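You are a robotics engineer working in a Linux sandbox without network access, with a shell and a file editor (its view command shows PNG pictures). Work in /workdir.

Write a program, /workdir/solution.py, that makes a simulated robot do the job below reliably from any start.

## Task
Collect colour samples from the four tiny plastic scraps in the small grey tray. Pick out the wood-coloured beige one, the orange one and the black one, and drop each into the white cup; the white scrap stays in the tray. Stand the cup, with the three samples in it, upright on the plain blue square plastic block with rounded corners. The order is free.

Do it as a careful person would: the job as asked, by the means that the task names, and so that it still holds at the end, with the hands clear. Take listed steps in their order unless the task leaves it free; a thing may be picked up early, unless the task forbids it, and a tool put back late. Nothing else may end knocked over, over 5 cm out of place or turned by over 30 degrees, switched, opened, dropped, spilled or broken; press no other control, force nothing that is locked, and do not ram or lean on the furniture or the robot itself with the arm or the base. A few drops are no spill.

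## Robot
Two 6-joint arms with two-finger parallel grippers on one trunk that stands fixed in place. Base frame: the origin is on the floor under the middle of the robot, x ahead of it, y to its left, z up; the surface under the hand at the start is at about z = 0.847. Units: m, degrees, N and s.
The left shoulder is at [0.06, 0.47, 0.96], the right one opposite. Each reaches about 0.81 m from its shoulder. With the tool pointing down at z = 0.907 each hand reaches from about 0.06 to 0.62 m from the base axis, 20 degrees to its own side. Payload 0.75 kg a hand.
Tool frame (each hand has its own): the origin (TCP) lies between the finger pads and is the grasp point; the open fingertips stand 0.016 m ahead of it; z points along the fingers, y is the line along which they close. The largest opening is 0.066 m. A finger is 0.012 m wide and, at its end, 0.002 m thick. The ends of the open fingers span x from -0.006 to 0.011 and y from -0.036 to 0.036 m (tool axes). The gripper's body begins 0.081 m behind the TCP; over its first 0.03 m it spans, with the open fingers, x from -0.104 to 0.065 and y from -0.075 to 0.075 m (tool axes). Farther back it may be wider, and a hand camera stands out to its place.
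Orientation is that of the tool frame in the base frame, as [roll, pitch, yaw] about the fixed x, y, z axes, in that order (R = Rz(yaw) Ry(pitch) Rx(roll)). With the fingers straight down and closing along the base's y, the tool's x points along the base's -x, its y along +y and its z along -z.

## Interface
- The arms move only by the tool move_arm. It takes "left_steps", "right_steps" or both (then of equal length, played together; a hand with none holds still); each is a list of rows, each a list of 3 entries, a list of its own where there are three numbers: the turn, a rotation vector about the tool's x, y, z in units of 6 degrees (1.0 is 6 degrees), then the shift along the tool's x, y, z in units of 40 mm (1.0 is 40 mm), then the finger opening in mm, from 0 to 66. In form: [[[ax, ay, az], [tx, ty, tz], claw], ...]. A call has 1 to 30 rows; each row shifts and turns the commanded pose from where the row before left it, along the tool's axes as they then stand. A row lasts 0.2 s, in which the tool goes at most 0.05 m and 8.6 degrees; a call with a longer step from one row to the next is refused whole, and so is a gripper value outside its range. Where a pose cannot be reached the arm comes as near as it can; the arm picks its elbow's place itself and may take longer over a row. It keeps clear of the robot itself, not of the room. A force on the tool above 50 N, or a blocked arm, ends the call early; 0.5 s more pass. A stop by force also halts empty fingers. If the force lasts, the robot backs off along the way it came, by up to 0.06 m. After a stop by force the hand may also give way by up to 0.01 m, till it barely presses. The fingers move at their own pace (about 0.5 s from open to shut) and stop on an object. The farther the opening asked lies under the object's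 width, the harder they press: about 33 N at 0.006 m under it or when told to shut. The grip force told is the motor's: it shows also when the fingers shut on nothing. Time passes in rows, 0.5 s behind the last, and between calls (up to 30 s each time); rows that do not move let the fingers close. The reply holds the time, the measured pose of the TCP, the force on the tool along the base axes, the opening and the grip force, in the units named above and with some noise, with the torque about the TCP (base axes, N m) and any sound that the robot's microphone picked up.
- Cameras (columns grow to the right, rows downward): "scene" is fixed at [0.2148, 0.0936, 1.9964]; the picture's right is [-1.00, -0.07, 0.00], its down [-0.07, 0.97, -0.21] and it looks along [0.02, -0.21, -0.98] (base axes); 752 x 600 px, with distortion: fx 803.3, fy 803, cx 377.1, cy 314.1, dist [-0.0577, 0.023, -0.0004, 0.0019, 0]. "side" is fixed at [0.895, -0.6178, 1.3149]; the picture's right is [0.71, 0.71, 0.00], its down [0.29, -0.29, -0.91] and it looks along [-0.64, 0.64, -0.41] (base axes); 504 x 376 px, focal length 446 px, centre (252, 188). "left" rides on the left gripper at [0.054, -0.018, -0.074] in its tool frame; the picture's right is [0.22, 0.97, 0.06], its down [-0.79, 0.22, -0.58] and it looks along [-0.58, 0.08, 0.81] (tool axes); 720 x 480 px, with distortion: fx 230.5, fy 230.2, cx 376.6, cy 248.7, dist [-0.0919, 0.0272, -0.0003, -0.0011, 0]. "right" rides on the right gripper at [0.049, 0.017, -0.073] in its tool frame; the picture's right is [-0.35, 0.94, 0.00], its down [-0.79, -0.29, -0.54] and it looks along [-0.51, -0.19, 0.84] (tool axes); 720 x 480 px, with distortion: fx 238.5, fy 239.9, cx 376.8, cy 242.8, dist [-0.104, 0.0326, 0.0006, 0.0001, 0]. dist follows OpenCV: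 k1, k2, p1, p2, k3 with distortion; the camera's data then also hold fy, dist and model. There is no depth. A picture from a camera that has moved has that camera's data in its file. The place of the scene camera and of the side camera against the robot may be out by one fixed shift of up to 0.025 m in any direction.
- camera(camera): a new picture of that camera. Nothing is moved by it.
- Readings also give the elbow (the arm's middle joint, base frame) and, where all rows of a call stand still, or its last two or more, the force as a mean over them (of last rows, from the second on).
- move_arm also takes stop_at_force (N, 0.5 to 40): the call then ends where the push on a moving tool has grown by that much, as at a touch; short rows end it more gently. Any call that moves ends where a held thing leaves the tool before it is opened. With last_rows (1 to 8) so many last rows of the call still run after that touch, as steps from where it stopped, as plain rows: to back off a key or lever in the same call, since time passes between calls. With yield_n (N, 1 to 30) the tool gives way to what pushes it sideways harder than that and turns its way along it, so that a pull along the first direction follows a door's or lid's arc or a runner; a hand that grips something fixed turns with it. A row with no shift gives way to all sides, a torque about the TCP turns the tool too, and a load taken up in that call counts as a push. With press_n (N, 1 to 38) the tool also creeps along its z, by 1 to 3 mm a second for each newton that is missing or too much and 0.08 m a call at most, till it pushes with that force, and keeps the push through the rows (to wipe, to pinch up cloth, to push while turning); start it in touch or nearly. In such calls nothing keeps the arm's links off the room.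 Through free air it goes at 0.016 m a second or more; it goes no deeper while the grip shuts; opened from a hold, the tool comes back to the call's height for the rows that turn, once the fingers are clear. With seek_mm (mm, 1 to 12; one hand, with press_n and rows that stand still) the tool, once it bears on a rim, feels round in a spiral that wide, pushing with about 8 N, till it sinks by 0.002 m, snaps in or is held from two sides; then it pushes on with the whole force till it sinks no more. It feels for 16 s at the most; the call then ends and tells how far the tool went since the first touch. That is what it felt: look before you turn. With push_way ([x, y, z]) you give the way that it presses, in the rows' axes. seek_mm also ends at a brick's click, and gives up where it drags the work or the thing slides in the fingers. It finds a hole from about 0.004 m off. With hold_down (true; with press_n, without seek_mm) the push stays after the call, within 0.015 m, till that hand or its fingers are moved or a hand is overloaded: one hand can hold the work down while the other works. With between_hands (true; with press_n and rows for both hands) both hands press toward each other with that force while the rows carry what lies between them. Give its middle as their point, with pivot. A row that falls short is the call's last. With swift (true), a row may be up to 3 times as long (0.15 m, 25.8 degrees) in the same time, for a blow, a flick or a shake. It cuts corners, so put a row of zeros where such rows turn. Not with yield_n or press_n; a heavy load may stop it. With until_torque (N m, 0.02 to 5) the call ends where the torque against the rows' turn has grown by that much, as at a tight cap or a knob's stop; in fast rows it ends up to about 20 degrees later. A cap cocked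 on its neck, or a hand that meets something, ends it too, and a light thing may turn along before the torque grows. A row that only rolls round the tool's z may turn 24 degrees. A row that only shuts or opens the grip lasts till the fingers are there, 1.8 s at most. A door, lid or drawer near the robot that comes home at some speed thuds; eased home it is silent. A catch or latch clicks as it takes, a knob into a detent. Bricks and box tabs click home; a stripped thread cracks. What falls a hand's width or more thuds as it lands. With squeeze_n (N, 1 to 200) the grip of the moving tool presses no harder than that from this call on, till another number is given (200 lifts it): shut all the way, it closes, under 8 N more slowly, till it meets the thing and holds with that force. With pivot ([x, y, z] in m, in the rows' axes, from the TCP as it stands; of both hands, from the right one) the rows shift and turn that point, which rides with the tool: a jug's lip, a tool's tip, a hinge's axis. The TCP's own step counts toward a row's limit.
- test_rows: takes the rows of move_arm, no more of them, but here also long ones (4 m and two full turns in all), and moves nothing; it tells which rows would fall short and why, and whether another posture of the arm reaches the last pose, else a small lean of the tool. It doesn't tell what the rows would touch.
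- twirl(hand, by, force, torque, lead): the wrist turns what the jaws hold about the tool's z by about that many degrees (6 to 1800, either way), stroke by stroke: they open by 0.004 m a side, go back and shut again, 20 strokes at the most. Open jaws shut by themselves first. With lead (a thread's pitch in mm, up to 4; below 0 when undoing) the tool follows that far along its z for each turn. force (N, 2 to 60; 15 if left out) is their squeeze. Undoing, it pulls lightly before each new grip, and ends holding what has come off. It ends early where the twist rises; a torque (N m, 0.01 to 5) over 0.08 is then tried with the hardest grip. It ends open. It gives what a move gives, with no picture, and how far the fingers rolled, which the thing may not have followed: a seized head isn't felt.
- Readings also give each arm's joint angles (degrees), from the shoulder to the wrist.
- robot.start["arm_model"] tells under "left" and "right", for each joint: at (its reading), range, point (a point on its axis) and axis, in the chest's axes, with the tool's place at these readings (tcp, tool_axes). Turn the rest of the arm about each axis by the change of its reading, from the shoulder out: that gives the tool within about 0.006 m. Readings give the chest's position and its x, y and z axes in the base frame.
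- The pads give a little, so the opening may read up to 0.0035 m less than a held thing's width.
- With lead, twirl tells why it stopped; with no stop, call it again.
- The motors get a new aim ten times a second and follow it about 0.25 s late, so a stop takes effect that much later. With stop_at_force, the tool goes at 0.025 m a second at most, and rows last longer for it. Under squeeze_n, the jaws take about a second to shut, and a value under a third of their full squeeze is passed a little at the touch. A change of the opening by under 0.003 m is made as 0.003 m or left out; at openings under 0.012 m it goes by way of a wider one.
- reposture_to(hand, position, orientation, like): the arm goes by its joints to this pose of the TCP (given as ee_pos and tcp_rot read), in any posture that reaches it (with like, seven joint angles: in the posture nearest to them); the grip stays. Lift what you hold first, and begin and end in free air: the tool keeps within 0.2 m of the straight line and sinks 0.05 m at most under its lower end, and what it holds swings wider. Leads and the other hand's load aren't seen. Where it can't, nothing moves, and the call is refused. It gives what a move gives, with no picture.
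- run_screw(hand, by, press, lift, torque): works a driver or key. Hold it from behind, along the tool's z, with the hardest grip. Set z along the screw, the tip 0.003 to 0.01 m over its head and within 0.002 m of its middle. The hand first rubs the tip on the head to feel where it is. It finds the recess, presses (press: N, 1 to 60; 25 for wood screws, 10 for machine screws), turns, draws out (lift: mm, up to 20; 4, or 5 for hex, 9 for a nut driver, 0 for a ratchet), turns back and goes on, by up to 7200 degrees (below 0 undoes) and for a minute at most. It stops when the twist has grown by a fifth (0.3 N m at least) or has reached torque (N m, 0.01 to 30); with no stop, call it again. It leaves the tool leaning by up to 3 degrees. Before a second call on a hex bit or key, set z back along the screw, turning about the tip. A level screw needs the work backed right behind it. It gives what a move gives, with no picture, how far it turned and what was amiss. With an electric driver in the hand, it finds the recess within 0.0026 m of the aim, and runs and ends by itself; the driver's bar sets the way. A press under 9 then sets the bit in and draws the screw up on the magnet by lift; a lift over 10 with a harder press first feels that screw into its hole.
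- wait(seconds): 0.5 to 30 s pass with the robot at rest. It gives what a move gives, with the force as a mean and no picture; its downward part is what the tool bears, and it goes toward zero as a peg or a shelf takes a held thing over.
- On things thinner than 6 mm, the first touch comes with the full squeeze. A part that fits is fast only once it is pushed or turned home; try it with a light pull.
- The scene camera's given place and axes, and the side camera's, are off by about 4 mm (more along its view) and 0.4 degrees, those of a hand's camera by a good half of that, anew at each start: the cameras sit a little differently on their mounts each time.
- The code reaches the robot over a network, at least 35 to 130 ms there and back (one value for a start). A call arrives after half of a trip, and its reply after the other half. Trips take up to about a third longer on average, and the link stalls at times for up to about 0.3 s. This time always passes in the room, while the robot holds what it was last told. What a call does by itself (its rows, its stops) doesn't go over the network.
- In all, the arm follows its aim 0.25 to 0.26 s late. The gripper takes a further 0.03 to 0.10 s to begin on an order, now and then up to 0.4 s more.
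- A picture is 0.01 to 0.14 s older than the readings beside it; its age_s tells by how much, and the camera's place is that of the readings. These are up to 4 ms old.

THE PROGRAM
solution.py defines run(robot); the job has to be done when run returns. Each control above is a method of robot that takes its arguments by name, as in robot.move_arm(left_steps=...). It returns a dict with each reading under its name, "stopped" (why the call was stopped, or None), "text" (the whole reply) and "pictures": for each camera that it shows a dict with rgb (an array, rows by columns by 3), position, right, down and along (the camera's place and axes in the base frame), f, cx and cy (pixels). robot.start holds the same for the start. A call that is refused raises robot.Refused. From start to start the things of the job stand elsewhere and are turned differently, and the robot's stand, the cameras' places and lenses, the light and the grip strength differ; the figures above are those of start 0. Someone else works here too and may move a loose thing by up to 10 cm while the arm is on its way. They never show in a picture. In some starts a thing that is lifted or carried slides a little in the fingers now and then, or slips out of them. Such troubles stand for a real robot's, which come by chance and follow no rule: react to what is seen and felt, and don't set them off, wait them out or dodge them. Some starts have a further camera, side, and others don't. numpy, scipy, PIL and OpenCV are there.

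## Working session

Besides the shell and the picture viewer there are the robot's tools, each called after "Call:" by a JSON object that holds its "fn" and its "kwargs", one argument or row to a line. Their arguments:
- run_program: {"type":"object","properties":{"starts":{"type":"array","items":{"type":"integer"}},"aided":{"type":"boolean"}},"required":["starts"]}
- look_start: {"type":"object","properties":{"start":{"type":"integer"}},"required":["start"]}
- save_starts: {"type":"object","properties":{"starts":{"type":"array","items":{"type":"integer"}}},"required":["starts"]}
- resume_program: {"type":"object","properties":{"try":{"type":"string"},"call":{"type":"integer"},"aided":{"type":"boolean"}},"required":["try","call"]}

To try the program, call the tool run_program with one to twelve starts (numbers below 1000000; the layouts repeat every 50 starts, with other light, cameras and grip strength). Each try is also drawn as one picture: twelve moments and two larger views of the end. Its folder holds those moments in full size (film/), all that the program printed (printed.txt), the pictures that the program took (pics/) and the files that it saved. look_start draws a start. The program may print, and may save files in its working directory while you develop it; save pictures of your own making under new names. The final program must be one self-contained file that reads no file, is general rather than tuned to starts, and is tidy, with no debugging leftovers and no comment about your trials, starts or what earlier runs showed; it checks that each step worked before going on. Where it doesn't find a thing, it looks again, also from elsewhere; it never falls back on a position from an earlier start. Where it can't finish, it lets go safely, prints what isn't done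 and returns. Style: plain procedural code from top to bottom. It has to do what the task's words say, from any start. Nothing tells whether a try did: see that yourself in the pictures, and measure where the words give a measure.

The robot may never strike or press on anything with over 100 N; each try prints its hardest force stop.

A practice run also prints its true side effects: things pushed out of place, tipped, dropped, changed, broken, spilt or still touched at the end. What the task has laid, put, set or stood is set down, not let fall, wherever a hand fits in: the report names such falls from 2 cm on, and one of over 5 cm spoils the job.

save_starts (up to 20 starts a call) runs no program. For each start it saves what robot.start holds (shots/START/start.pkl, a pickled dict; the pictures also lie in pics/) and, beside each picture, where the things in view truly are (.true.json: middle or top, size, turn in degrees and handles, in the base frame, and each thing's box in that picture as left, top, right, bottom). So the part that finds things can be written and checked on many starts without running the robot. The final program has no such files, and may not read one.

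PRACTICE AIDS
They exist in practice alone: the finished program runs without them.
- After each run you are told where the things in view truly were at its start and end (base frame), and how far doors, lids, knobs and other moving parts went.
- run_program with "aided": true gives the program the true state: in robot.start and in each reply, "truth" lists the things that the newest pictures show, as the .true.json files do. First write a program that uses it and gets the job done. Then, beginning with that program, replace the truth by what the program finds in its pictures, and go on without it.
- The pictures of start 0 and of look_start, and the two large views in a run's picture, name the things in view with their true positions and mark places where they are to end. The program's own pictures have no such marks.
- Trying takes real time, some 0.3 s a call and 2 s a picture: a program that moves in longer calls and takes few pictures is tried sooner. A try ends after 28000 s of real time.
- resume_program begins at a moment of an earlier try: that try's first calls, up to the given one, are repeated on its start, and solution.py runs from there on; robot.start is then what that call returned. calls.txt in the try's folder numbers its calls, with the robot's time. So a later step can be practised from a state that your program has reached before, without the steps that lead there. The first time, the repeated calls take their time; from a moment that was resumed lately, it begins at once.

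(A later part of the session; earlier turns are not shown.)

```bash
cd /workdir && cat src/d_things.py src/e_belief.py
```

```text
# ---------------------------------------------------------------- tray, cup and block

# A size is half the length, half the width and the height. The radii of the corners and of
# the top edge (lip) are shares of the half width; taper is the foot's width over the top's.
SHAPES = {
    "tray": {"size": (0.070, 0.045, 0.045), "corner": 0.215, "lip": 0.029, "taper": 1.0,
             "contrast": (0, 1, 0.3)},
    "cup": {"size": (0.0385, 0.0385, 0.075), "corner": 1.0, "lip": 0.043, "taper": 0.8,
            "contrast": (0.6, 1, 0)},
    "block": {"size": (0.055, 0.055, 0.030), "corner": 0.23, "lip": 0.04, "taper": 1.0,
              "contrast": (0, 0.6, 0)},
}
FLOOR = 0.004       # thickness of the tray's and the cup's floor
CUP_FLOOR = 0.74    # radius of the cup's floor over that of its rim


def ring(kind, size):
    """Points and outward normals round a thing's top, in its own frame."""
    radius = SHAPES[kind]["corner"] * size[1]
    core = np.array(size[:2]) - radius
    signs = np.array([[1, 1], [-1, 1], [-1, -1], [1, -1], [1, 1]])
    bent, straight = (16, 0) if kind == "cup" else (3, 14)
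    points, normals = [], []
    for k in range(4):
        angles = np.pi / 2 * (k + np.r_[(np.arange(bent) + 0.5) / bent, np.ones(straight)])
        share = np.r_[np.zeros(bent), (np.arange(straight) + 0.5) / max(straight, 1)][:, None]
        normals.append(np.stack([np.cos(angles), np.sin(angles)], -1))
        points.append(core * (signs[k] + share * (signs[k + 1] - signs[k])) + radius * normals[-1])
    return np.vstack(points), np.vstack(normals)


def to_room(thing, points):
    return points @ turn(UP * thing["yaw"]).T + thing["foot"]


def to_thing(thing, points):
    return (points - thing["foot"]) @ turn(UP * thing["yaw"])


def raised(points, height):
    return np.concatenate([points, np.full(points.shape[:-1] + (1,), height)], -1)


def outline(thing, eye):
    """The edges of a thing that show from an eye given in its own frame."""
    kind, shape = thing["kind"], SHAPES[thing["kind"]]
    flat, normals = ring(kind, thing["size"])
    usual, height = ring(kind, shape["size"])[0], shape["size"][2]
    outward = raised(normals, 0.0)
    flare = (1 - shape["taper"]) * (eye[2] / height - 1)
    facing = ((eye[:2] - usual * (1 + flare)) * normals).sum(1) / max(eye[2] - height, 0.01)
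    wall_shows = facing > 0
    lip = shape["lip"] * thing["size"][1]
    rim = raised(flat - lip * normals, thing["size"][2] - lip)
    across = unit(np.cross(np.cross(UP, outward), eye - rim))
    parts = [(rim + lip * across, across, shape["contrast"], ~wall_shows),
             (raised(flat * shape["taper"], 0.001), outward, (0, 0.8, 0.2), wall_shows)]
    if kind != "block":
        parts += [(rim + lip * across, across, (1, 0.3, 0), wall_shows),
                  (rim - lip * across, across, (-1, 0, 0), (facing > -0.15) | (kind == "tray"))]
    if kind == "cup":
        sight = usual * CUP_FLOOR + (eye[:2] - usual * CUP_FLOOR) * height / max(eye[2], height)
        parts.append((raised(flat * CUP_FLOOR, FLOOR), outward, (-1, 0, 0),
                      np.linalg.norm(sight, axis=1) < 0.85 * shape["size"][0]))
    points = np.vstack([points[shows] for points, _, _, shows in parts])
    beyond = points + 1e-3 * np.vstack([way[shows] for _, way, _, shows in parts])
    contrast = np.vstack([np.tile(contrast, (shows.sum(), 1)) for _, _, contrast, shows in parts])
    return to_room(thing, points), to_room(thing, beyond), contrast


# ---------------------------------------------------------------- where things are

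# One Kalman filter holds the bench's height, each thing's place, turn and size, and how far
# each camera truly is from its reading (a shift and a turn; for a hand, about its TCP).
SLOTS = {name: np.arange(1 + 6 * k, 7 + 6 * k)
         for k, name in enumerate(("scene", "left", "right", "tray", "cup", "block"))}
WORK_AREA = (np.array([0.18, -0.66]), np.array([0.74, 0.56]))
WAYS = np.stack([np.cos(np.arange(24) * np.pi / 12), np.sin(np.arange(24) * np.pi / 12)], -1)


def first_belief():
    mean, cov = np.zeros(37), np.zeros((37, 37))
    mean[0], cov[0, 0] = 0.85, 0.007 ** 2
    hand = [0.005, 0.005, 0.003] + [0.045] * 3
    spreads = {"scene": [0.011] * 3 + [0.006] * 3, "left": hand, "right": hand,
               "tray": [1, 1, 3, 0.004, 0.003, 0.0023],
               "cup": [1, 1, 1e-3, 1e-5, 1e-5, 3e-4],
               "block": [1, 1, 3, 1e-4, 1e-4, 0.0013]}
    for name, slot in SLOTS.items():
        cov[slot, slot] = np.square(spreads[name])
    for kind, shape in SHAPES.items():
        slot = SLOTS[kind]
        mean[slot] = np.r_[0.4, 0, 0, shape["size"]]
        if kind != "tray":
            cov[np.ix_(slot[3:], slot[3:])] += 0.05 ** 2 * np.outer(shape["size"], shape["size"])
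    return mean, cov


def thing_from(job, kind, mean):
    values, block = mean[SLOTS[kind]], job["mean"][SLOTS["block"]]
    on_block = kind == "cup" and "block" in job["seen"] and np.linalg.norm(values[:2] - block[:2]) < block[3] + 0.01
    return {"kind": kind, "foot": np.r_[values[:2], mean[0] + on_block * block[5]], "yaw": values[2],
            "size": values[3:]}


def known(job, kind):
    return thing_from(job, kind, job["mean"])


def top_of(thing):
    return thing["foot"] + UP * thing["size"][2]


def corrected(view, mean):
    error = mean[SLOTS[view["name"]]]
    return shifted(view, error[:3], error[3:], view["pivot"])


def plan_view(view, low, high, height, step):
    """A level grid of points, the picture's tones there, and where the picture shows them."""
    grid = np.stack(np.meshgrid(np.arange(low[0], high[0], step), np.arange(low[1], high[1], step),
                                indexing="ij"), -1)
    pixels = project(view, raised(grid, height))
    return grid, sample(view["tone"], pixels), sample(view["free"], pixels) > 0.999


def edge_maps(view, kind, low, high, height, step):
    """For 24 outward directions, how near each point of a level grid is to a fitting edge."""
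    grid, tone, shown = plan_view(view, low, high, height, step)
    shade = {"tray": 0.15, "cup": 0.6, "block": 0.0}[kind] * tone[..., 0] - tone[..., 1]
    slope = np.stack(np.gradient(shade), -1) * ndimage.binary_erosion(shown)[..., None]
    size = np.linalg.norm(slope, axis=-1)
    maps = []
    for way in WAYS:
        match = np.maximum(-slope @ way / (size + 1e-6), 0) ** 6
        edge = np.float32(match * size / (size + (0.3 if kind == "block" else 0.1)))
        maps.append(cv2.blur(cv2.dilate(edge, np.ones((5, 5))), (3, 3)))
    return grid, np.array(maps)


def likely_places(view, thing, low, high, count):
    """Places and turns at which the picture has edges like those of a thing's silhouette."""
    step = 0.0025
    grid, edges = edge_maps(view, thing["kind"], low, high, top_of(thing)[2], step)
    if thing["kind"] != "cup":
        wall_shows = np.moveaxis((view["eye"][:2] - grid) @ WAYS.T, -1, 0) > 0
        edges = np.where(wall_shows, edge_maps(view, thing["kind"], low, high, thing["foot"][2], step)[1], edges)
    rows, columns = grid.shape[:2]
    edges = np.pad(edges, ((0, 0), (48, 48), (48, 48)))
    flat, normals = ring(thing["kind"], thing["size"])
    yaws = np.radians(np.arange(0, {"tray": 180, "cup": 1, "block": 90}[thing["kind"]], 7.5))
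    scores = np.zeros((len(yaws), rows, columns), np.float32)
    for score, yaw in zip(scores, yaws):
        cells = np.int32(np.round(flat @ turn(UP * yaw)[:2, :2].T / step)) + 48
        ways = np.int32(np.round((np.arctan2(normals[:, 1], normals[:, 0]) + yaw) * 12 / np.pi)) % 24
        for (i, j), way in zip(cells, ways):
            score += edges[way, i:i + rows, j:j + columns]
    places = []
    for _ in range(count):
        k, i, j = np.unravel_index(scores.argmax(), scores.shape)
        places.append(np.r_[grid[i, j], yaws[k]])
        scores[:, max(i - 5, 0):i + 6, max(j - 5, 0):j + 6] = 0
    return places


def colours(view, thing):
    """The tone of a thing's top, and of its rim, against the tone around it."""
    flat = ring(thing["kind"], thing["size"])[0]
    tones = []
    for scales in ((0.3, 0.5, 0.7), (0.96,), (1.3, 1.6, 1.9)):
        pixels = project(view, to_room(thing, raised(np.vstack([flat * s for s in scales]), thing["size"][2])))
        shown = sample(view["free"], pixels) > 0.999
        tones.append(np.median(sample(view["tone"], pixels)[shown], 0) if shown.any() else np.zeros(3))
    return tones[0] - tones[2], tones[1] - tones[2]


def has_its_colour(view, thing):
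    top, rim = colours(view, thing)
    if thing["kind"] == "block":
        return top[1] < -0.35 and top[2] < 0.25
    if thing["kind"] == "cup":
        return rim[0] > 0.05 and rim[1] < 0
    return top[0] < 0.25 and rim[1] < 0 and top[2] < 0.2


def fit_thing(job, view, kind, guess, freedom):
    """Fit a thing that may have moved by about so much; gives the belief that would follow."""
    slot = SLOTS[kind]
    used = np.r_[0, SLOTS[view["name"]], slot]
    cov = job["cov"].copy()
    cov[slot[:3], slot[:3]] += np.square([freedom, freedom, 0 if kind == "cup" else 10 * freedom])
    information = np.linalg.inv(cov[np.ix_(used, used)])

    def unpack(values):
        mean = job["mean"].copy()
        mean[used] = values
        return corrected(view, mean), thing_from(job, kind, mean)

    def model(values, like):
        (seen, thing), (seen_like, thing_like) = unpack(values), unpack(like)
        return (seen,) + outline(thing, to_thing(thing_like, seen_like["eye"]))

    reaches = (18, 12, 8, 6, 4, 3, 2) if view["name"] in ("left", "right") else (8, 6, 4, 3, 2, 2)
    values, total, match, visible = fit_edges(model, guess[used], job["mean"][used], information, reaches)
    change = values - job["mean"][used]
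    gain = cov[:, used] @ information
    rival = {"tray": "block", "block": "tray"}.get(kind)
    taken = rival in job["seen"] and np.linalg.norm(values[7:9] - job["mean"][SLOTS[rival][:2]]) < 0.06
    plausible = (change @ information @ change < 30 and visible > 0.35 and not taken
                 and has_its_colour(*unpack(values)))
    return {"mean": job["mean"] + gain @ change,
            "cov": cov - gain @ (cov[np.ix_(used, used)] - np.linalg.inv(total)) @ gain.T,
            "dbg": (match, visible, change @ information @ change, *np.concatenate(colours(*unpack(values)))),  #DEV
            "score": (match - 0.3 * (1 - visible)) * plausible}


def free_beside(view, thing):
    """The part of a view that is still free with a thing in it."""
    flat = ring(thing["kind"], thing["size"] + 0.003)[0]
    hull = np.vstack([raised(flat, thing["size"][2]), raised(flat * SHAPES[thing["kind"]]["taper"], 0)])
    pixels = np.int32(np.clip(project(view, to_room(thing, hull)), -2000, 2000))
    return cv2.fillConvexPoly(view["free"].copy(), cv2.convexHull(pixels), 0)


def locate(job, view, kind):
    """Find a thing in a view, where it was or anywhere else, and update the belief."""
    slot = SLOTS[kind]
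    if kind == "block" and view["cup"]:
        view = dict(view, free=free_beside(corrected(view, job["mean"]), view["cup"]))
    fits = [fit_thing(job, view, kind, job["mean"], 0.0007)] if kind in job["seen"] else []
    if not fits or fits[0]["score"] < 0.75:
        low, high = WORK_AREA
        if view["name"] in ("left", "right"):
            low, high = view["eye"][:2] - 0.28, view["eye"][:2] + 0.28
        period = np.pi if kind == "tray" else np.pi / 2
        loose = []
        for place in likely_places(corrected(view, job["mean"]), known(job, kind), low, high, 4):
            guess = job["mean"].copy()
            place[2] -= period * np.round((place[2] - guess[slot[2]]) / period)
            guess[slot[:3]] = place
            loose.append(fit_thing(job, view, kind, guess, 0.1))
        moved = max(loose, key=lambda fit: fit["score"])
        job["dbg"] = loose  #DEV
        fits += [fit_thing(job, view, kind, moved["mean"], 0.0007), dict(moved, score=moved["score"] - 0.06)]
    best = max(fits, key=lambda fit: fit["score"])
    dev_located(job, view, kind, fits, best)  #DEV
    unmoved = kind in job["seen"] and np.abs(best["mean"] - job["mean"])[slot[:2]].max() < 0.005
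    if best["score"] < (0.42 if unmoved else 0.5 if kind == "cup" else 0.6):
        return False
    job["mean"], job["cov"] = best["mean"], (best["cov"] + best["cov"].T) / 2
    job["seen"].add(kind)
    return True
```

```bash
cd /workdir && cat src/f_scraps.py src/g_motion.py src/h_look.py
```

```text
# ---------------------------------------------------------------- scraps

WALL = 0.003
SCRAP_RADIUS = 0.008
SCRAP_HEIGHT = 0.012


def edge_distance(thing, flat):
    """How far points, in a thing's own frame, lie outside the outline of its top."""
    radius = SHAPES[thing["kind"]]["corner"] * thing["size"][1]
    over = np.abs(flat[..., :2]) - (thing["size"][:2] - radius)
    return np.linalg.norm(np.maximum(over, 0), axis=-1) + np.minimum(over.max(-1), 0) - radius


def running_median(image, shown, rows, columns):
    """The median of the shown cells at the given offsets from each cell."""
    pad = max(np.abs(rows).max(), np.abs(columns).max())
    padded = np.pad(np.where(shown, image, np.inf), pad, constant_values=np.inf)
    stack = np.sort([padded[pad + i:pad + i + image.shape[0], pad + j:pad + j + image.shape[1]]
                     for i in rows for j in columns], axis=0)
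    middle = np.take_along_axis(stack, np.isfinite(stack).sum(0)[None] // 2, 0)[0]
    return np.where(shown, middle, image)


def standing_out(image, shown):
    """By how much each cell lies above and below its surroundings; long bands don't count."""
    wide, long = np.arange(-15, 16, 3), np.arange(-28, 29, 2)
    grounds = [running_median(image, shown, *offsets) for offsets in ((wide, wide), (long, [0]), ([0], long))]
    return image - np.max(grounds, 0), np.min(grounds, 0) - image


def ramp(values, low, high):
    return np.clip((values - low) / (high - low), 0, 1)


def find_scraps(view, holder):
    """The scraps that show in the tray or the cup, by colour, in its own frame."""
    axes = [np.arange(-half, half, 0.001) for half in holder["size"][:2]]
    grid = np.stack(np.meshgrid(*axes, indexing="ij"), -1)
    middle = FLOOR + SCRAP_HEIGHT / 2
    pixels = project(view, to_room(holder, raised(grid, middle)))
    eye = to_thing(holder, view["eye"])
    slant = (eye[:2] - grid) / (eye[2] - middle)
    shown = ((sample(view["free"], pixels) > 0.999) & (edge_distance(holder, grid) < -0.001)
             & (edge_distance(holder, grid + slant * (holder["size"][2] - middle)) < -WALL - 0.001))
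    tone = sample(view["tone"], pixels)
    light, dark = standing_out(tone[..., 0], shown)
    warm = standing_out(tone[..., 1], shown)[0]
    signs = {"orange": ramp(warm, 0.55, 0.8), "beige": ramp(warm, 0.1, 0.25),
             "white": ramp(light, 0.15, 0.35), "black": ramp(dark, 0.3, 0.6)}
    found = {}
    for colour, sign in signs.items():
        sign = sign * shown
        centre = grid.reshape(-1, 2)[ndimage.gaussian_filter(sign, 5, mode="constant").argmax()]
        for _ in range(3):
            weight = sign * (np.linalg.norm(grid - centre, axis=-1) < 0.013) + 1e-9
            centre = np.tensordot(weight, grid, 2) / weight.sum()
        smear = SCRAP_HEIGHT * (eye[:2] - centre) / (eye[2] - middle)
        spread = np.cov(grid.reshape(-1, 2).T, aweights=weight.ravel()) - np.outer(smear, smear) / 12
        found[colour] = {"at": np.r_[centre, middle], "area": weight.sum(), "spread": spread, "sign": sign}
        if weight.sum() > 40:
            shown = shown & (np.linalg.norm(grid - centre, axis=-1) > 0.012 + np.linalg.norm(smear) / 2)
    return found


# ---------------------------------------------------------------- moving the arms

# A pose is the place of the fingertips, the hand's yaw, and its lean along x and y (radians).
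HANDS = ("left", "right")
WRIST = np.array([0.0, 0.0, -0.2])      # in the tool frame
ARM_LENGTH = 0.606
REACH = 0.589
WRIST_BEND = np.radians(120)


def axes_of(pose):
    lean = pose[..., [5, 4, 4]] * [1, -1, 0]
    return turn(lean) @ turn(pose[..., 3:4] * UP) * [-1, 1, -1]


def pose_of(tcp, axes, near_yaw):
    lean = unit(axes[:2, 2]) * np.arccos(np.clip(-axes[2, 2], -1, 1))
    level = turn([-lean[1], lean[0], 0]) @ axes
    yaw = np.arctan2(-level[1, 0], -level[0, 0])
    return np.r_[tcp + axes @ TIP, yaw + 2 * np.pi * np.round((near_yaw - yaw) / (2 * np.pi)), lean]


def on_hand(pose, points):
    """Points of the tool frame in the room."""
    return pose[..., None, :3] + (points - TIP) @ np.swapaxes(axes_of(pose), -1, -2)


def moved_by(pose, shift):
    return pose + np.concatenate([shift, np.zeros_like(shift)], -1)


def drawn_back(pose, rise):
    """The pose drawn back along the fingers until it is so much higher."""
    way = axes_of(pose)[..., 2]
    return moved_by(pose, way * rise / way[..., 2:])


def overreach(arm, pose):
    """By about how far poses lie beyond the arm's reach; below zero within it."""
    axes = axes_of(pose)
    wrist = pose[..., :3] + axes @ (WRIST - TIP) - arm["shoulder"]
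    length = np.linalg.norm(wrist, axis=-1, keepdims=True)
    slope = np.arcsin(wrist[..., 2:] / length) - np.arccos(np.minimum(length / ARM_LENGTH, 1))
    forearm = np.concatenate([unit(wrist[..., :2]) * np.cos(slope), np.sin(slope)], -1)
    bend = np.arccos(np.clip((forearm * axes[..., 2]).sum(-1), -1, 1))
    return np.maximum(length[..., 0] - REACH, 0.2 * (bend - WRIST_BEND))


def outward(arm, point):
    return unit(point[:2] - arm["shoulder"][:2])


def heading(arm, point):
    return np.arctan2(*outward(arm, point)[::-1])


def within_reach(arm, pose):
    """The pose, leaning away from the shoulder as far as the arm needs."""
    leaning = pose + np.radians(np.arange(70))[:, None] * np.r_[0, 0, 0, 0, outward(arm, pose)]
    return leaning[np.maximum(overreach(arm, leaning), 0).argmin()]


def take_readings(job, reply):
    for hand in HANDS:
        job[hand].update(tcp=np.array(reply[hand + "_ee_pos"], float), width=reply[hand + "_gripper_width"],
                         axes=Rotation.from_euler("xyz", reply[hand + "_tcp_rot"], degrees=True).as_matrix())


def read_pose(arm):
    return pose_of(arm["tcp"], arm["axes"], arm["aim"][3])


def true_pose(job, arm):
    error = job["mean"][SLOTS[arm["name"]]]
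    return pose_of(arm["tcp"] + error[:3], turn(error[3:]) @ arm["axes"], arm["aim"][3])


def row_between(start, end, opening):
    axes = axes_of(start)
    rotvec = Rotation.from_matrix(axes.T @ axes_of(end)).as_rotvec()
    shift = (end[:3] - axes_of(end) @ TIP - start[:3]) @ axes + TIP
    return [(np.degrees(rotvec) / 6).tolist(), (shift / 0.04).tolist(), float(1000 * opening)]


def drive(job, arm, aims, step=0.03, **options):
    """Lead the arm's commanded pose through some poses, and check that it still has its load."""
    path = [arm["aim"]]
    for aim in aims:
        change = aim - path[-1]
        swing = abs(change[3]) + np.linalg.norm(change[4:])
        count = int(max(np.linalg.norm(change[:3]) / step, swing / np.radians(7.5))) + 1
        path.extend(np.linspace(path[-1], aim, count + 1)[1:])
    for first in range(0, len(path) - 1, 30):
        part = path[first:first + 31]
        rows = [row_between(start, end, arm["opening"]) for start, end in zip(part, part[1:])]
        reply = job["robot"].move_arm(**{arm["name"] + "_steps": rows}, **options)
        take_readings(job, reply)
        arm["aim"] = part[-1]
        if reply["stopped"]:
            arm["aim"] = min(part, key=lambda pose: np.abs(axes_of(pose) - arm["axes"]).sum())
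            arm["aim"] = read_pose(arm)
        dev_moved(job, arm, reply)  #DEV
        if arm["load"] and arm["width"] < 0.0012:
            load, arm["load"] = arm["load"], None
            raise Setback(f"the {load} is not in the fingers")
        require(not reply["stopped"], f"the {arm['name']} arm was stopped: {reply['stopped']}")


def grip(job, arm, load, force):
    arm.update(opening=0, load=load)
    drive(job, arm, [arm["aim"]], squeeze_n=force)


def release(job, arm, opening):
    arm.update(opening=opening, load=None)
    drive(job, arm, [arm["aim"]])


def go_through(job, arm, poses):
    """Move through poses in the room, allowing for the error of the arm's readings."""
    error = read_pose(arm) - true_pose(job, arm)
    drive(job, arm, [within_reach(arm, pose + error) for pose in poses], 0.02 if arm["load"] else 0.03)


def ease_to(job, arm, pose, slack=0.002):
    """Come down slowly to a pose, making up for how far the arm trails; gives the miss."""
    for _ in range(4):
        lead = np.clip(arm["aim"] - read_pose(arm), [-0.009, -0.009, -0.013, -0.02, -0.02, -0.02],
                       [0.009, 0.009, 0.02, 0.02, 0.02, 0.02])
        drive(job, arm, [pose + read_pose(arm) - true_pose(job, arm) + lead], 0.008)
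        miss = true_pose(job, arm)[:3] - pose[:3]
        dev_say("   ease miss", miss * 1e3)  #DEV
        if miss[2] < slack and np.linalg.norm(miss[:2]) < slack + 0.001:
            break
    return miss


def at_height(pose, height):
    return np.r_[pose[:2], max(pose[2], height), pose[3:]]


def travel_height(job):
    return top_of(known(job, "cup"))[2] + 0.05


def travel(job, arm, pose):
    """Go up, across above everything on the bench, and down to a pose."""
    park(job, job["left" if arm is job["right"] else "right"])
    arm["parked"] = False
    height = travel_height(job)
    go_through(job, arm, [at_height(true_pose(job, arm), height), at_height(pose, height), pose])


def park(job, arm):
    """Fold an arm in front of the trunk, clear of the bench and of the scene camera's view."""
    if not arm["parked"]:
        place = arm["shoulder"] + [0.02, -0.25 * np.sign(arm["shoulder"][1]), 0.11]
        go_through(job, arm, [at_height(true_pose(job, arm), travel_height(job)),
                              np.r_[place, heading(arm, place), 0, 0]])
        arm["parked"] = True


# ---------------------------------------------------------------- looking

def start_job(robot):
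    mean, cov = first_belief()
    job = {"robot": robot, "mean": mean, "cov": cov, "seen": set(), "scraps": {}, "random": np.random.default_rng(0)}
    job.update({hand: {"name": hand, "parked": False, "load": None} for hand in HANDS})
    take_readings(job, robot.start)
    for hand in HANDS:
        arm, view = job[hand], make_view(robot.start["pictures"][hand])
        arm["shoulder"] = np.add(robot.start["chest position"], robot.start["arm_model"][hand]["point"][1])
        arm["aim"], arm["opening"] = pose_of(arm["tcp"], arm["axes"], 0), 0.02
        arm["camera"] = dict(view, eye=(view["eye"] - arm["tcp"]) @ arm["axes"], axes=view["axes"] @ arm["axes"])
        arm["mount"] = find_camera_mount(arm["camera"], arm["width"], np.zeros(6),
                                         np.diag(np.repeat([0.002, 0.004], 3) ** -2))[0]
    return job


def look(job, camera):
    view = dict(make_view(job["robot"].camera(camera=camera)["pictures"][camera]), name=camera)
    view["cup"] = known(job, "cup") if "cup" in job["seen"] else None
    for hand in HANDS:
        if job[hand]["load"] == "cup":
            pose = true_pose(job, job[hand])
            view["cup"]["foot"] = pose[:3] + axes_of(pose) @ job[hand]["hang"]
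    if camera == "scene":
        return dict(view, pivot=view["eye"])
    arm, slot = job[camera], SLOTS[camera]
    arm["axes"] = view["axes"].T @ arm["camera"]["axes"]
    arm["tcp"] = view["eye"] - arm["axes"] @ arm["camera"]["eye"]
    job["cov"][slot, slot] += np.repeat([0.0012, 0.012], 3) ** 2
    view = dict(view, eye=arm["camera"]["eye"], axes=arm["camera"]["axes"])
    view = shifted(view, arm["mount"][:3], arm["mount"][3:], view["eye"])
    mask_fingers(view, arm["width"])
    return dict(view, eye=arm["tcp"] + arm["axes"] @ view["eye"], axes=view["axes"] @ arm["axes"].T,
                pivot=arm["tcp"])
```

```bash
cd /workdir && cat src/i_plan.py src/j_find.py src/k_run.py
```

```text
# ---------------------------------------------------------------- choosing poses

PINCH_DEPTH = 0.022     # of the fingertips below the rim of the cup
BODY = np.array([[x, y, -0.081] for x in np.linspace(-0.104, 0.065, 7) for y in np.linspace(-0.075, 0.075, 7)
                 if abs(x) < 0.05 or abs(y) < 0.06])


def finger_points(opening):
    back = np.r_[0, 0.008, np.arange(0.016, 0.07, 0.005)]
    return np.vstack([finger_edge(back, side, opening, a, b) for side in (-1, 1) for a in (0, 1) for b in (0, 1)])


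def clearance(thing, points, inside=False):
    """The least gap between each set of points and a thing, which they are outside or inside of."""
    points = to_thing(thing, points)
    above = points[..., 2] - thing["size"][2]
    beside = edge_distance(thing, points)
    if inside:
        narrowing = (1 - SHAPES[thing["kind"]]["taper"]) * thing["size"][0] / thing["size"][2]
        beside = narrowing * np.minimum(above, 0) - WALL - beside
    return np.maximum(beside, above).min(-1)


def shortfall(gap, wanted):
    return np.maximum(wanted - gap, 0) * 1000


def awkwardness(job, arm, poses):
    """A cost for poses at the end of a joint's range, or with the gripper's body near anything."""
    body = on_hand(poses, BODY)
    gap = np.minimum(clearance(known(job, "cup"), body), body[..., 2].min(-1) - job["mean"][0] - 0.045)
    twist = np.abs(poses[:, 3] - heading(arm, poses[0]))
    error = read_pose(arm) - true_pose(job, arm)
    return (shortfall(gap, 0.015) + 3 * shortfall(-overreach(arm, poses + error), 0)
            + 0.3 * twist + shortfall(-twist, -2.6))


def best_choice(job, cost, low, high):
    """The values between two bounds that cost least, by a random search that closes in."""
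    low, high = np.array(low, float), np.array(high, float)
    trials = job["random"].uniform(low, high, (1500, len(low)))
    for spread, keep in ((0.12, 40), (0.07, 25), (0.04, 10), (0.02, 5), (0.01, 3)):
        best = trials[np.argsort(cost(trials))[:keep]]
        near = best[np.arange(400) % keep] + job["random"].normal(0, spread, (400, len(low))) * (high - low)
        trials = np.vstack([best, np.clip(near, low, high)])
    costs = cost(trials)
    return trials[costs.argmin()], costs.min()


def leaning_poses(place, values):
    """Poses from yaw, pitch, roll and a shift from a place along and across the hand."""
    yaw, pitch, roll, along, across = values.T[:5, :, None]
    ahead, aside = np.hstack([np.cos(yaw), np.sin(yaw)]), np.hstack([-np.sin(yaw), np.cos(yaw)])
    return np.hstack([raised(place[:2] + along * ahead + across * aside, place[2]), yaw,
                      pitch * ahead + roll * aside])


def plan_look(job, arm, points):
    """A pose from which the hand's camera looks straight down on some points, past the fingers."""
    centre, camera, now = points.mean(0), arm["camera"], true_pose(job, arm)

    def poses_of(values):
        return moved_by(leaning_poses(np.r_[centre[:2], travel_height(job) - 0.01], values), values[:, 5:] * UP)

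    def cost(values):
        poses = poses_of(values)
        seen = (points - poses[:, None, :3]) @ axes_of(poses) + TIP
        pixels, sight = project(camera, seen), seen - camera["eye"]
        margin = np.minimum(pixels, 2 * camera["centre"] - pixels).min((1, 2))
        past_fingers = (sight[..., 0] / np.maximum(sight[..., 2], 0.01)).min(1) + 0.45
        eye = on_hand(poses, camera["eye"][None])[:, 0] - centre
        return (np.clip(25 - margin, 0, 200) / 5 + np.clip(-30 * past_fingers, 0, 30) + 30 * eye[:, 2]
                + 60 * (eye[:, :2] ** 2).sum(1) / eye[:, 2] ** 2 + 4 * (values[:, 1:3] ** 2).sum(1)
                + 0.3 * np.abs(values[:, 0] - now[3]) + awkwardness(job, arm, poses))

    ahead = heading(arm, centre)
    values, total = best_choice(job, cost, [ahead - 2.6, -0.8, -0.6, -0.1, -0.1, 0],
                                [ahead + 2.6, 0.8, 0.6, 0.1, 0.1, 0.06])
    dev_say("  look", arm["name"], values * [57, 57, 57, 1e3, 1e3, 1e3], round(total, 1))  #DEV
    return poses_of(values[None])[0], total


def plan_pick(job, arm, scrap, others):
    """The pose and opening with which an arm best gets its fingers round a scrap, and their cost."""
    tray, place, shut = known(job, "tray"), scrap - UP * SCRAP_HEIGHT / 2, finger_points(0.001)

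    def poses_of(values):
        poses = leaning_poses(place, values)
        rise = 0.002 + np.abs(values[:, 2]) * values[:, 5] / 2 + np.abs(values[:, 1]) * 0.003
        return moved_by(poses, np.column_stack([0.003 * poses[:, 4:], rise]))

    def cost(values):
        yaw, pitch, roll, along, across, opening = values.T
        poses = poses_of(values)
        fingers = on_hand(poses, shut + np.sign(shut) * [0, 0.5, 0] * opening[:, None, None])
        room = np.minimum(clearance(tray, fingers, inside=True), clearance(known(job, "cup"), fingers) - 0.004)
        total = shortfall(room, 0.005) ** 2 * 0.3
        for other in others:
            gap = np.maximum(np.linalg.norm(fingers[..., :2] - other[:2], axis=-1) - SCRAP_RADIUS,
                             fingers[..., 2] - other[2] - SCRAP_HEIGHT / 2).min(-1)
            total += shortfall(gap, 0.004) ** 2 * 0.25
        play = opening / 2 * np.cos(roll) - SCRAP_RADIUS - np.abs(across) - 0.003 * np.abs(roll)
        total += shortfall(play, 0.006) ** 2 * 0.5 + 12 * pitch ** 2 + 90 * roll ** 2 + (along / 0.0016) ** 2
        return total + np.maximum(awkwardness(job, arm, poses), awkwardness(job, arm, drawn_back(poses, 0.04)))

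    ahead = heading(arm, place)
    values, total = best_choice(job, cost, [ahead - 2.6, -0.7, -0.35, -0.005, -0.004, 0.02],
                                [ahead + 2.6, 0.7, 0.35, 0.005, 0.004, 0.031])
    dev_say("  plan", arm["name"], colour, values * [57, 57, 57, 1e3, 1e3, 1e3], round(total, 1))  #DEV
    return poses_of(values[None])[0], values[5], total


def lower_finger(poses):
    """The direction in which the lower finger moves as the hand opens."""
    closing = axes_of(poses)[..., 1]
    return -closing * np.sign(closing[..., 2:])


def plan_freeing(job, arm, scrap):
    """A pose with the shut fingertips on a scrap, the lower one away from the walls, and its cost."""
    tray, top, fingers = known(job, "tray"), scrap + UP * SCRAP_HEIGHT / 2, finger_points(0)

    def cost(values):
        poses = leaning_poses(top, values)
        room = clearance(tray, on_hand(poses, fingers), inside=True)
        room_after = -edge_distance(tray, to_thing(tray, top + 0.02 * lower_finger(poses))) - WALL - SCRAP_RADIUS
        return (0.3 * shortfall(room, 0.004) ** 2 + 0.1 * shortfall(room_after, 0.007) ** 2
                + 15 * (values[:, 1:3] ** 2).sum(1) + shortfall(np.abs(values[:, 2]), 0.2)
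                + ((values[:, 3:] / 0.0012) ** 2).sum(1)
                + np.maximum(awkwardness(job, arm, poses), awkwardness(job, arm, drawn_back(poses, 0.04))))

    ahead = heading(arm, top)
    values, total = best_choice(job, cost, [ahead - 2.6, -0.7, -0.6, -0.003, -0.003],
                                [ahead + 2.6, 0.7, 0.6, 0.003, 0.003])
    dev_say("  free", arm["name"], values * [57, 57, 57, 1e3, 1e3], round(total, 1))  #DEV
    return leaning_poses(top, values[None])[0], total


def plan_drop(job, arm, opening):
    """The pose that takes the fingertips deepest into the cup, and its cost."""
    cup, fingers = known(job, "cup"), finger_points(opening)

    def poses_of(values):
        return moved_by(leaning_poses(top_of(cup), values), values[:, 5:] * UP)

    def cost(values):
        poses = poses_of(values)
        room = clearance(cup, on_hand(poses, fingers), inside=True)
        aside = np.linalg.norm(values[:, 3:5], axis=1)
        return (3 * shortfall(room, 0.006) + shortfall(-aside, -0.010) + 500 * (values[:, 5] + 0.04)
                + np.maximum(awkwardness(job, arm, poses), awkwardness(job, arm, drawn_back(poses, 0.03))))

    ahead = heading(arm, cup["foot"])
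    values, total = best_choice(job, cost, [ahead - 1.2, -0.2, -0.5, -0.012, -0.012, -0.04],
                                [ahead + 1.2, 1.0, 0.5, 0.012, 0.012, 0.01])
    dev_say("  drop", arm["name"], values * [57, 57, 57, 1e3, 1e3, 1e3], round(total, 1))  #DEV
    return poses_of(values[None])[0], total


def pinch_poses(cup, top, values):
    """Poses with the fingers astride the wall of a cup, from yaw, pitch and the side it hangs on."""
    yaw, pitch, side = values[:, 0], values[:, 1], np.where(values[:, 2] < 0, -1, 1)
    slope = (1 - SHAPES["cup"]["taper"]) * cup["size"][0] / cup["size"][2]
    radius = cup["size"][0] - WALL / 2 - slope * PINCH_DEPTH
    return leaning_poses(top - UP * PINCH_DEPTH,
                         np.stack([yaw, pitch, -side * slope, 0.006 * np.sin(pitch), side * radius], -1))


def plan_carry(job, arm, target, pinch=None):
    """Yaw, pitch and side of the pinch, the yaw for standing the cup on a target, and their cost."""
    cup = known(job, "cup")

    def cost(values):
        take = pinch_poses(cup, top_of(cup), values)
        leave = pinch_poses(cup, target + UP * cup["size"][2], values[:, [3, 1, 2]])
        high = [moved_by(poses, (travel_height(job) - poses[:, 2:3]) * UP)
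                for poses in (take, (take + leave) / 2, leave)]
        return (np.max([awkwardness(job, arm, poses) for poses in [take] + high], 0)
                + 15 * values[:, 1] ** 2 + np.abs(values[:, 3] - values[:, 0] - turning))

    ahead = heading(arm, cup["foot"])
    turning = heading(arm, target) - ahead
    low, high = ([ahead - 2, -0.1, -1], [ahead + 2, 0.9, 1]) if pinch is None else (pinch, pinch)
    values, total = best_choice(job, cost, [*low, ahead + turning - 2], [*high, ahead + turning + 2])
    dev_say("  carry", arm["name"], values * [57, 57, 1, 57], round(total, 1))  #DEV
    return values, total


# ---------------------------------------------------------------- finding things

def nearest_arm(job, point):
    return min((job[hand] for hand in HANDS), key=lambda arm: np.linalg.norm(point - arm["shoulder"]))


def best_arm(job, cost):
    return min((job[hand] for hand in HANDS), key=lambda arm: cost(arm) + 1.5 * arm["parked"])


def look_towards(job, arm, point, short, height):
    """A picture with the hand some way short of a point on the bench."""
    distance = min(np.linalg.norm(point[:2] - arm["shoulder"][:2]) - short, 0.62)
    place = arm["shoulder"][:2] + distance * outward(arm, point)
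    travel(job, arm, np.r_[place, job["mean"][0] + height, heading(arm, point), 0, 0])
    return look(job, arm["name"])


def search(job, kind):
    """Look for a thing with the scene camera, and with the hands' cameras from several places."""
    loaded = [job[hand] for hand in HANDS if job[hand]["load"]]
    if not loaded:
        for hand in HANDS:
            park(job, job[hand])
    last = known(job, kind)["foot"]
    for y in sorted(np.linspace(-0.42, 0.26, 5), key=lambda y: abs(y - last[1])):
        if locate(job, look(job, "scene"), kind):
            return
        spot = np.array([0.4, y, last[2]])
        if locate(job, look_towards(job, loaded[0] if loaded else nearest_arm(job, spot), spot, 0.04, 0.19), kind):
            return
    raise Setback(f"the {kind} is not to be seen")


def close_in(job, kind, choose):
    """Go to the arm and pose that suit a thing and look at it; again if it has been moved."""
    for _ in range(4):
        before = known(job, kind)
        arm, pose = choose(before)
        travel(job, arm, pose)
        view = look(job, arm["name"])
        if not locate(job, view, kind):
            search(job, kind)
        elif np.linalg.norm(known(job, kind)["foot"] - before["foot"]) < 0.015:
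            return view
    raise Setback(f"the {kind} does not show from close by")


def scraps_in(job, kind):
    """Look down into the tray or the cup; gives the places of the scraps in it by colour."""
    def choose(thing):
        rim = to_room(thing, raised(ring(kind, thing["size"])[0][::2], thing["size"][2]))
        plans = {hand: plan_look(job, job[hand], rim) for hand in HANDS}
        arm = best_arm(job, lambda arm: plans[arm["name"]][1] / 4)
        return arm, plans[arm["name"]][0]

    view = close_in(job, kind, choose)
    found = find_scraps(corrected(view, job["mean"]), known(job, kind))
    dev_scraps(job, view, found, kind)  #DEV
    return {colour: to_room(known(job, kind), scrap["at"]) for colour, scrap in found.items() if scrap["area"] > 30}


def survey(job):
    for hand in HANDS:
        park(job, job[hand])
    view = look(job, "scene")
    for kind in ("block", "cup", "tray"):
        if not locate(job, view, kind):
            search(job, kind)
    foot = known(job, "tray")["foot"]
    locate(job, look_towards(job, nearest_arm(job, foot), foot, 0.07, 0.13), "tray")


# ---------------------------------------------------------------- collecting a sample

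def reach_into_tray(job, arm, pose):
    """Bring the fingertips down to a pose in the tray, steering by the tray's rim."""
    tray = known(job, "tray")
    spot, start = to_thing(tray, pose[:3]), top_of(tray)[2] + 0.03 - pose[2]
    travel(job, arm, drawn_back(pose, start))
    for rise in (start - 0.022, 0.018, 0):
        found = locate(job, look(job, arm["name"]), "tray")
        shift = to_room(known(job, "tray"), spot) - pose[:3]
        require(found or rise < 0.02, "the tray does not show under the hand")
        require(np.linalg.norm(shift) < 0.02 and abs(known(job, "tray")["yaw"] - tray["yaw"]) < 0.1,
                "the tray has moved")
        miss = ease_to(job, arm, drawn_back(moved_by(pose, shift), rise), 0.002 + rise / 6)
    require(np.linalg.norm(miss) < 0.006, "the fingers did not get down into the tray")


def free_scrap(job, scrap):
    """Draw a scrap out of a corner: one finger drags it while the other holds the tray back."""
    plans = {hand: plan_freeing(job, job[hand], scrap) for hand in HANDS}
    arm = best_arm(job, lambda arm: plans[arm["name"]][1])
    pose, arm["opening"] = plans[arm["name"]][0], 0
    reach_into_tray(job, arm, pose)
    way = lower_finger(pose)
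    for spread in (0, 0.007, 0.007, 0.007, 0.007):
        arm["opening"] += spread
        above = true_pose(job, arm)[2] + way[2] * arm["opening"] / 2 - pose[2]
        shift = np.r_[way[:2] * spread / 2, -np.clip(above + 0.001, -0.001, 0.003)]
        drive(job, arm, [moved_by(arm["aim"], shift)])


def take_from_tray(job, colour, tries):
    """Grip a scrap in the tray; gives the arm that has it, or None if it is not there."""
    for last in (False, True):
        scraps = scraps_in(job, "tray")
        if colour not in scraps:
            return None
        scrap = scraps.pop(colour)
        plans = {hand: plan_pick(job, job[hand], scrap, scraps.values()) for hand in HANDS}
        arm = best_arm(job, lambda arm: plans[arm["name"]][2] + 0.4 * plan_drop(job, arm, 0.024)[1])
        pose, opening, cost = plans[arm["name"]]
        if last or cost < 25 / (1 + 2 * tries):
            break
        free_scrap(job, scrap)
    arm["opening"] = opening
    reach_into_tray(job, arm, pose)
    grip(job, arm, "scrap", 12)
    pose = true_pose(job, arm)
    go_through(job, arm, [moved_by(pose, UP * 0.03), moved_by(drawn_back(pose, 0.045), UP * 0.03)])
    return arm


def drop_in_cup(job, arm):
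    opening = arm["width"] + 0.009
    plan = {}

    def choose(cup):
        plan["pose"], cost = plan_drop(job, arm, opening)
        plan["top"] = top_of(cup)
        require(cost < 40, "the cup is out of reach")
        return arm, at_height(plan["pose"], plan["top"][2] + 0.04)

    close_in(job, "cup", choose)
    top = top_of(known(job, "cup"))
    ease_to(job, arm, at_height(moved_by(plan["pose"], top - plan["top"]), top[2] + 0.014), 0.012)
    require(locate(job, look(job, arm["name"]), "cup"), "the cup does not show under the hand")
    require(np.linalg.norm(top_of(known(job, "cup")) - top) < 0.006, "the cup has moved")
    miss = ease_to(job, arm, moved_by(plan["pose"], top_of(known(job, "cup")) - plan["top"]), 0.006)
    require(np.linalg.norm(miss[:2]) < 0.012, "the fingers did not get into the cup")
    release(job, arm, opening)


def collect(job, colour, tries):
    arm = take_from_tray(job, colour, tries)
    if arm:
        drop_in_cup(job, arm)
    found = scraps_in(job, "cup")
    if not arm:
        for hand in HANDS:
            park(job, job[hand])
        look(job, "scene")


# ---------------------------------------------------------------- standing the cup on the block

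def take_cup(job, target):
    """Pinch the cup's wall so that it can be stood on a target; gives the arm."""
    plan = {}

    def choose(cup):
        plans = {hand: plan_carry(job, job[hand], target) for hand in HANDS}
        plan["arm"] = best_arm(job, lambda arm: plans[arm["name"]][1])
        plan["arm"].update(opening=0.024, pinch=plans[plan["arm"]["name"]][0][:3])
        return plan["arm"], pinch_pose(plan["arm"], 0.06)

    def pinch_pose(arm, rise):
        cup = known(job, "cup")
        return pinch_poses(cup, top_of(cup) + UP * rise, arm["pinch"][None])[0]

    close_in(job, "cup", choose)
    arm, top = plan["arm"], top_of(known(job, "cup"))
    ease_to(job, arm, pinch_pose(arm, 0.034), 0.005)
    require(locate(job, look(job, arm["name"]), "cup"), "the cup does not show under the hand")
    require(np.linalg.norm(top_of(known(job, "cup")) - top) < 0.006, "the cup has moved")
    miss = ease_to(job, arm, pinch_pose(arm, 0), 0.003)
    require(np.linalg.norm(miss) < 0.009, "the fingers did not get astride the cup's wall")
    grip(job, arm, "cup", 15)
    pose = true_pose(job, arm)
    arm["hang"] = (known(job, "cup")["foot"] - np.r_[pinch_pose(arm, 0)[:2], pose[2]]) @ axes_of(pose)
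    return arm


def pose_over(job, arm, target):
    """The pose in which the cup in a hand stands on a target."""
    values, cost = plan_carry(job, arm, target, arm["pinch"])
    require(cost < 40, "the block is out of reach")
    pose = pinch_poses(known(job, "cup"), target, values[None, [3, 1, 2]])[0]
    return np.r_[target - axes_of(pose) @ arm["hang"], pose[3:]]


def set_down(job, arm, pose, target):
    pose = np.r_[target - axes_of(pose) @ arm["hang"], pose[3:]]
    ease_to(job, arm, moved_by(pose, UP * 0.012), 0.005)
    ease_to(job, arm, moved_by(pose, UP * -0.002), 0.002)
    release(job, arm, 0.02)


def stand_cup(job, tries):
    foot = known(job, "block")["foot"]
    arm = best_arm(job, lambda arm: plan_carry(job, arm, foot)[1])
    if not locate(job, look_towards(job, arm, foot, 0.03, 0.13), "block"):
        search(job, "block")
    arm = take_cup(job, top_of(known(job, "block")))
    plan = {}

    def choose(block):
        plan["pose"] = pose_over(job, arm, top_of(block))
        return arm, at_height(plan["pose"], travel_height(job))

    close_in(job, "block", choose)
    set_down(job, arm, plan["pose"], top_of(known(job, "block")))
    slot = SLOTS["cup"][:2]
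    job["mean"][slot] = known(job, "block")["foot"][:2]
    job["cov"][slot, slot] += 0.006 ** 2
    scraps_in(job, "cup")
    locate(job, look(job, arm["name"]), "block")


def attempt(count, step, *arguments):
    for tries in range(count):
        try:
            step(*arguments, tries)
            return True
        except Setback as trouble:
            print("Setback:", trouble)
            dev_say("SETBACK", trouble)  #DEV
            for hand in HANDS: arguments[0][hand]["parked"] or look(arguments[0], hand)  #DEV
            look(arguments[0], "scene")  #DEV
    return False


def run(robot):
    job = start_job(robot)
    survey(job)
    for colour in SAMPLES:
        attempt(5, collect, job, colour)
    attempt(3, stand_cup, job)
    for hand in HANDS:
        park(job, job[hand])
    look(job, "scene")
```

```bash
cd /workdir && cat dev/build.py dev/hooks.py dev/sum.py dev/tr.py dev/pic.py dev/scr2.py; ls runs | tail -30; python3 -m pyflakes --version; python3 -c "import pylint" 
```

```text
import glob,sys,re
src=''.join(open(f).read() for f in sorted(glob.glob('/workdir/src/*.py')))
if 'final' in sys.argv: src=''.join(l for l in src.splitlines(True) if not l.rstrip().endswith('#DEV'))
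else:
    for f in sys.argv[1:]: src+=open(f).read()
    src+=open('/workdir/dev/hooks.py').read()
compile(src,'s','exec'); open('/workdir/solution.py','w').write(src); print(len(src.splitlines()),'lines')


# ---- development hooks
import pickle, time, inspect, traceback, io
np.set_printoptions(precision=1, suppress=True, linewidth=220)
DEV = {"log": [], "out": io.StringIO(), "n": 0, "views": []}
def dev_say(*a): print(*a, file=DEV["out"])
def dev_moved(job, arm, reply):
    who = [f.function for f in inspect.stack(0)[2:5]]
    h = arm["name"]
    dev_say("%3d t%.0f %s %s" % (DEV["n"], reply["t"], h[0], "<".join(who)), np.round(true_pose(job, arm) * [1e3, 1e3, 1e3, 57.3, 57.3, 57.3] - [0, 0, 1e3 * job["mean"][0], 0, 0, 0]).astype(int).tolist(),
            "lag", (read_pose(arm) - arm["aim"])[:3] * 1e3, "F", np.round(reply[h + "_contact_force"]).astype(int).tolist(), "w%.1f g%.0f" % (arm["width"] * 1e3, reply[h + "_gripper_force"]), reply["stopped"] or "",
            *[l for l in reply["text"].split("\n") if not l.startswith(("t:", "left", "right", "chest"))])
def dev_located(job, view, kind, fits, best):
    t = thing_from(job, kind, best["mean"])
    dev_say("%3d   %s sees %s %d/%d score %.2f" % (DEV["n"], view["name"], kind, [f is best for f in fits].index(True), len(fits), best["score"]), "m%.2f v%.2f c%.0f" % tuple(best["dbg"][:3]), t["foot"] * 1e3, "%.0f" % np.degrees(t["yaw"]), t["size"] * 1e3, "err", best["mean"][SLOTS[view["name"]]] * [1e3, 1e3, 1e3, 57, 57, 57])
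def dev_scraps(job, view, found, kind="tray"):
    dev_say("%3d   scraps" % DEV["n"], " ".join("%s a%.0f (%.1f %.1f)" % (c[:3], f["area"], *(f["at"][:2] * 1e3)) for c, f in found.items()))
    v = corrected(view, job["mean"])
    DEV["views"].append(dict(n=DEV["n"], view={k: v[k] for k in v if k not in ("tone", "free")}, free=np.packbits(v["free"] > 0.5), thing=known(job, kind)))
class DevRobot:
    def __init__(s, r): s.r = r; s.start = r.start; s.Refused = r.Refused; s.keep("start", {}, r.start)
    def keep(s, name, kw, r):
        DEV["log"].append((name, kw, dict(r, pictures={c: dict(p, rgb=None) for c, p in r.get("pictures", {}).items()})))
    def __getattr__(s, name):
        def call(**kw):
            r = getattr(s.r, name)(**kw); DEV["n"] += 1; s.keep(name, kw, r); return r
        return call
plain_run = run
def run(robot):
    try: plain_run(DevRobot(robot))
    except Exception: print(traceback.format_exc()[-600:]); dev_say(traceback.format_exc())
    finally:
        pickle.dump((DEV["log"], DEV["views"]), open("calls.pkl", "wb")); open("dev.txt", "w").write(DEV["out"].getvalue())
"""summary of runs: outcome from logged truth, setbacks"""
import sys,glob,pickle,numpy as np,re
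for d in sorted((f for a in sys.argv[1:] for f in glob.glob(f'/workdir/runs/{a}*')),key=lambda f:(f.split('_')[0],int(f.split('start')[1]))):
    t=open(d+'/dev.txt').read(); L=t.split('\n')
    sc=lambda k:[float(x) for x in re.findall(r'(?:left|right) sees %s \S+ score (\S+)'%k,t)] or [9]
    print(d.split('/')[-1],'min tray %.2f cup %.2f block %.2f'%tuple(min(sc(k)) for k in ('tray','cup','block')),'free',t.count('free left'),'search',t.count('<search'),'grips',re.findall(r' grip<.* w(\S+) ',t))
    for i,l in enumerate(L):
        if l.startswith(('SETBACK','Traceback')): print('    ',L[i-1][:230]); print('    ',l[:150])
import pickle,sys,numpy as np
L,V=pickle.load(open(f'/workdir/runs/{sys.argv[1]}/calls.pkl','rb'))
lo,hi=(int(sys.argv[2]),int(sys.argv[3])) if len(sys.argv)>2 else (0,9999)
seen=set()
for n,(name,kw,r) in enumerate(L):
    for t in r.get('truth',[]):
        if 'centre' in t and t['name'] in ('purge scrap','scrap tray','desiccant cup','weighing riser'):
            k=(t['name'].split()[-1],tuple(int(round(1e3*c)) for c in t['centre']),t['yaw'],t['tilt'])
            if k not in seen and lo<=n<=hi: print(n,*k,t['size'] if n==0 else '')
            seen.add(k)
"""pic.py ncols scale run n n n [run n n ...] : pictures by dev call number"""
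import sys,pickle,glob,os,cv2,numpy as np
sys.path.insert(0,'/workdir/dev')
from montage import grid
def rundir(r): return sorted(glob.glob(f'/workdir/runs/*{r}' if 'start' in str(r) else f'/workdir/runs/*_start{r}'))[-1]
def files(run):
    d=rundir(run); L,V=pickle.load(open(d+'/calls.pkl','rb'))
    F=[f for f in sorted(glob.glob(d+'/pics/*.png')) if not os.path.basename(f).startswith('000')]
    N=[n for n,l in enumerate(L) if l[0]=='camera']
    return dict(zip(N,F)) if len(N)==len(F) else {n:f for n in N for f in F if int(os.path.basename(f)[:3])==n},L,V
if __name__=='__main__':
    ims=[]; sc=float(sys.argv[2])
    for a in sys.argv[3:]:
        if 'start' in a: F=files(a)[0]; run=a; continue
        if int(a) not in F: print('no picture',a); continue
        im=cv2.resize(cv2.imread(F[int(a)]),(int(720*sc),int(480*sc)),interpolation=cv2.INTER_AREA if sc<1 else cv2.INTER_CUBIC)
        cv2.putText(im,f'{run} {a}',(5,18),0,.55,(0,255,255),1); ims.append(im)
    cv2.imwrite('/workdir/view/m.png',grid(ims,int(sys.argv[1])))
from common import *
from pic import files
def dataset(runs):
    for run in runs:
        F,L,V=files(run); tray=None; T={}
        for n,(name,kw,r) in enumerate(L):
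            for t in r.get('truth',[]):
                if t['name']=='scrap tray' and 'centre' in t: tray=t
            T[n]=(tray,[t for t in r.get('truth',[]) if t['name']=='purge scrap'])
        first=[T[n][0] for n in T if T[n][0]]
        if not first: continue
        for d in V:
            n=d['n']; tray,sc=T[n]; tray=tray or first[0]
            if d['thing']['kind']!='tray': continue
            rgb=cv2.imread(F[n])[:,:,::-1].copy(); p=list(L[n][2]['pictures'].values())[0]
            v=dict(make_view(dict(p,rgb=rgb)),**d['view']); v['free']=np.float32(np.unpackbits(d['free']).reshape(rgb.shape[:2]))
            tt=truething('tray',tray); t=d['thing']
            if np.cos(tt['yaw']-t['yaw'])<0: tt['yaw']+=np.pi
            yield run,n,v,t,tt,rgb,to_thing(tt,np.array([q['centre'] for q in sc]).reshape(-1,3))
if __name__=='__main__':
    R=[]
    for run,n,v,t,tt,rgb,tr in dataset([os.path.basename(f) for a in sys.argv[1:] for f in sorted(glob.glob('/workdir/runs/'+a))]):
        eye=to_thing(t,v['eye'])
        for c,f in find_scraps(v,t).items():
            if f['area']<=40 or not len(tr): continue
            d=f['at'][:2]-tr[:,:2]; d=d[np.linalg.norm(d,axis=1).argmin()]*1e3; sl=(eye[:2]-f['at'][:2])/(eye[2]-.01); u=unit(sl)
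            R.append((c,np.linalg.norm(sl),d@u,d@[-u[1],u[0]],f['area'],run,n,(t['size'][2]-tt['size'][2])*1e3,f.get('whole',True)))
    for c in ('orange','beige','white','black'):
        for lo,hi in ((0,.3),(.3,.6),(.6,.9),(.9,9)):
            a=np.array([r[2:5] for r in R if r[0]==c and lo<=r[1]<hi and np.hypot(*r[2:4])<12 and r[8]])
            if len(a): print(c,lo,len(a),'along',np.percentile(a[:,0],[0,10,50,90,100]),'across',np.percentile(a[:,1],[0,10,50,90,100]),'area',np.percentile(a[:,2],[0,10,50,100]).round())
    print([(r[0],r[5],r[6],int(r[4]),int(np.hypot(*r[2:4]))) for r in R if np.hypot(*r[2:4])>=12 and r[0]!='white'])
    print('tray height err',{r[5][4:]:round(float(r[7]),1) for r in R})
006_start1
006_start5
006_start7
006_start8
007_start5
008_start0
008_start1
008_start18
008_start2
008_start3
008_start4
008_start6
008_start7
009_start18
009_start4
010_start18
010_start4
010_start68
011_start10
011_start13
011_start14
011_start15
011_start17
011_start18
011_start2
011_start20
011_start22
011_start4
011_start7
011_start9
python3.13: No module named pyflakes
Traceback (most recent call last):
  File "<string>", line 1, in <module>
    import pylint
ModuleNotFoundError: No module named 'pylint'
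```

```bash
cd /workdir && sed -i 's/dev_say("  plan", arm\["name"\], colour, /dev_say("  plan", arm["name"], /' src/i_plan.py && cat >> dev/build.py <<'EOF'
import dis,builtins,types
code=compile(src,'s','exec'); G={}; exec(code,G); used=set()
def walk(c):
    for i in dis.get_instructions(c):
        if i.opname in('LOAD_GLOBAL','LOAD_NAME'):
            used.add(i.argval)
            if i.argval not in G and not hasattr(builtins,i.argval): print('UNDEFINED',i.argval,'in',c.co_name)
    for k in c.co_consts:
        if isinstance(k,types.CodeType): walk(k)
walk(code); print('unused:',[k for k in G if k not in used and k not in('run','__builtins__','__doc__')])
EOF
python3 dev/build.py
```

```text
1158 lines
unused: ['rays', 'time']
```

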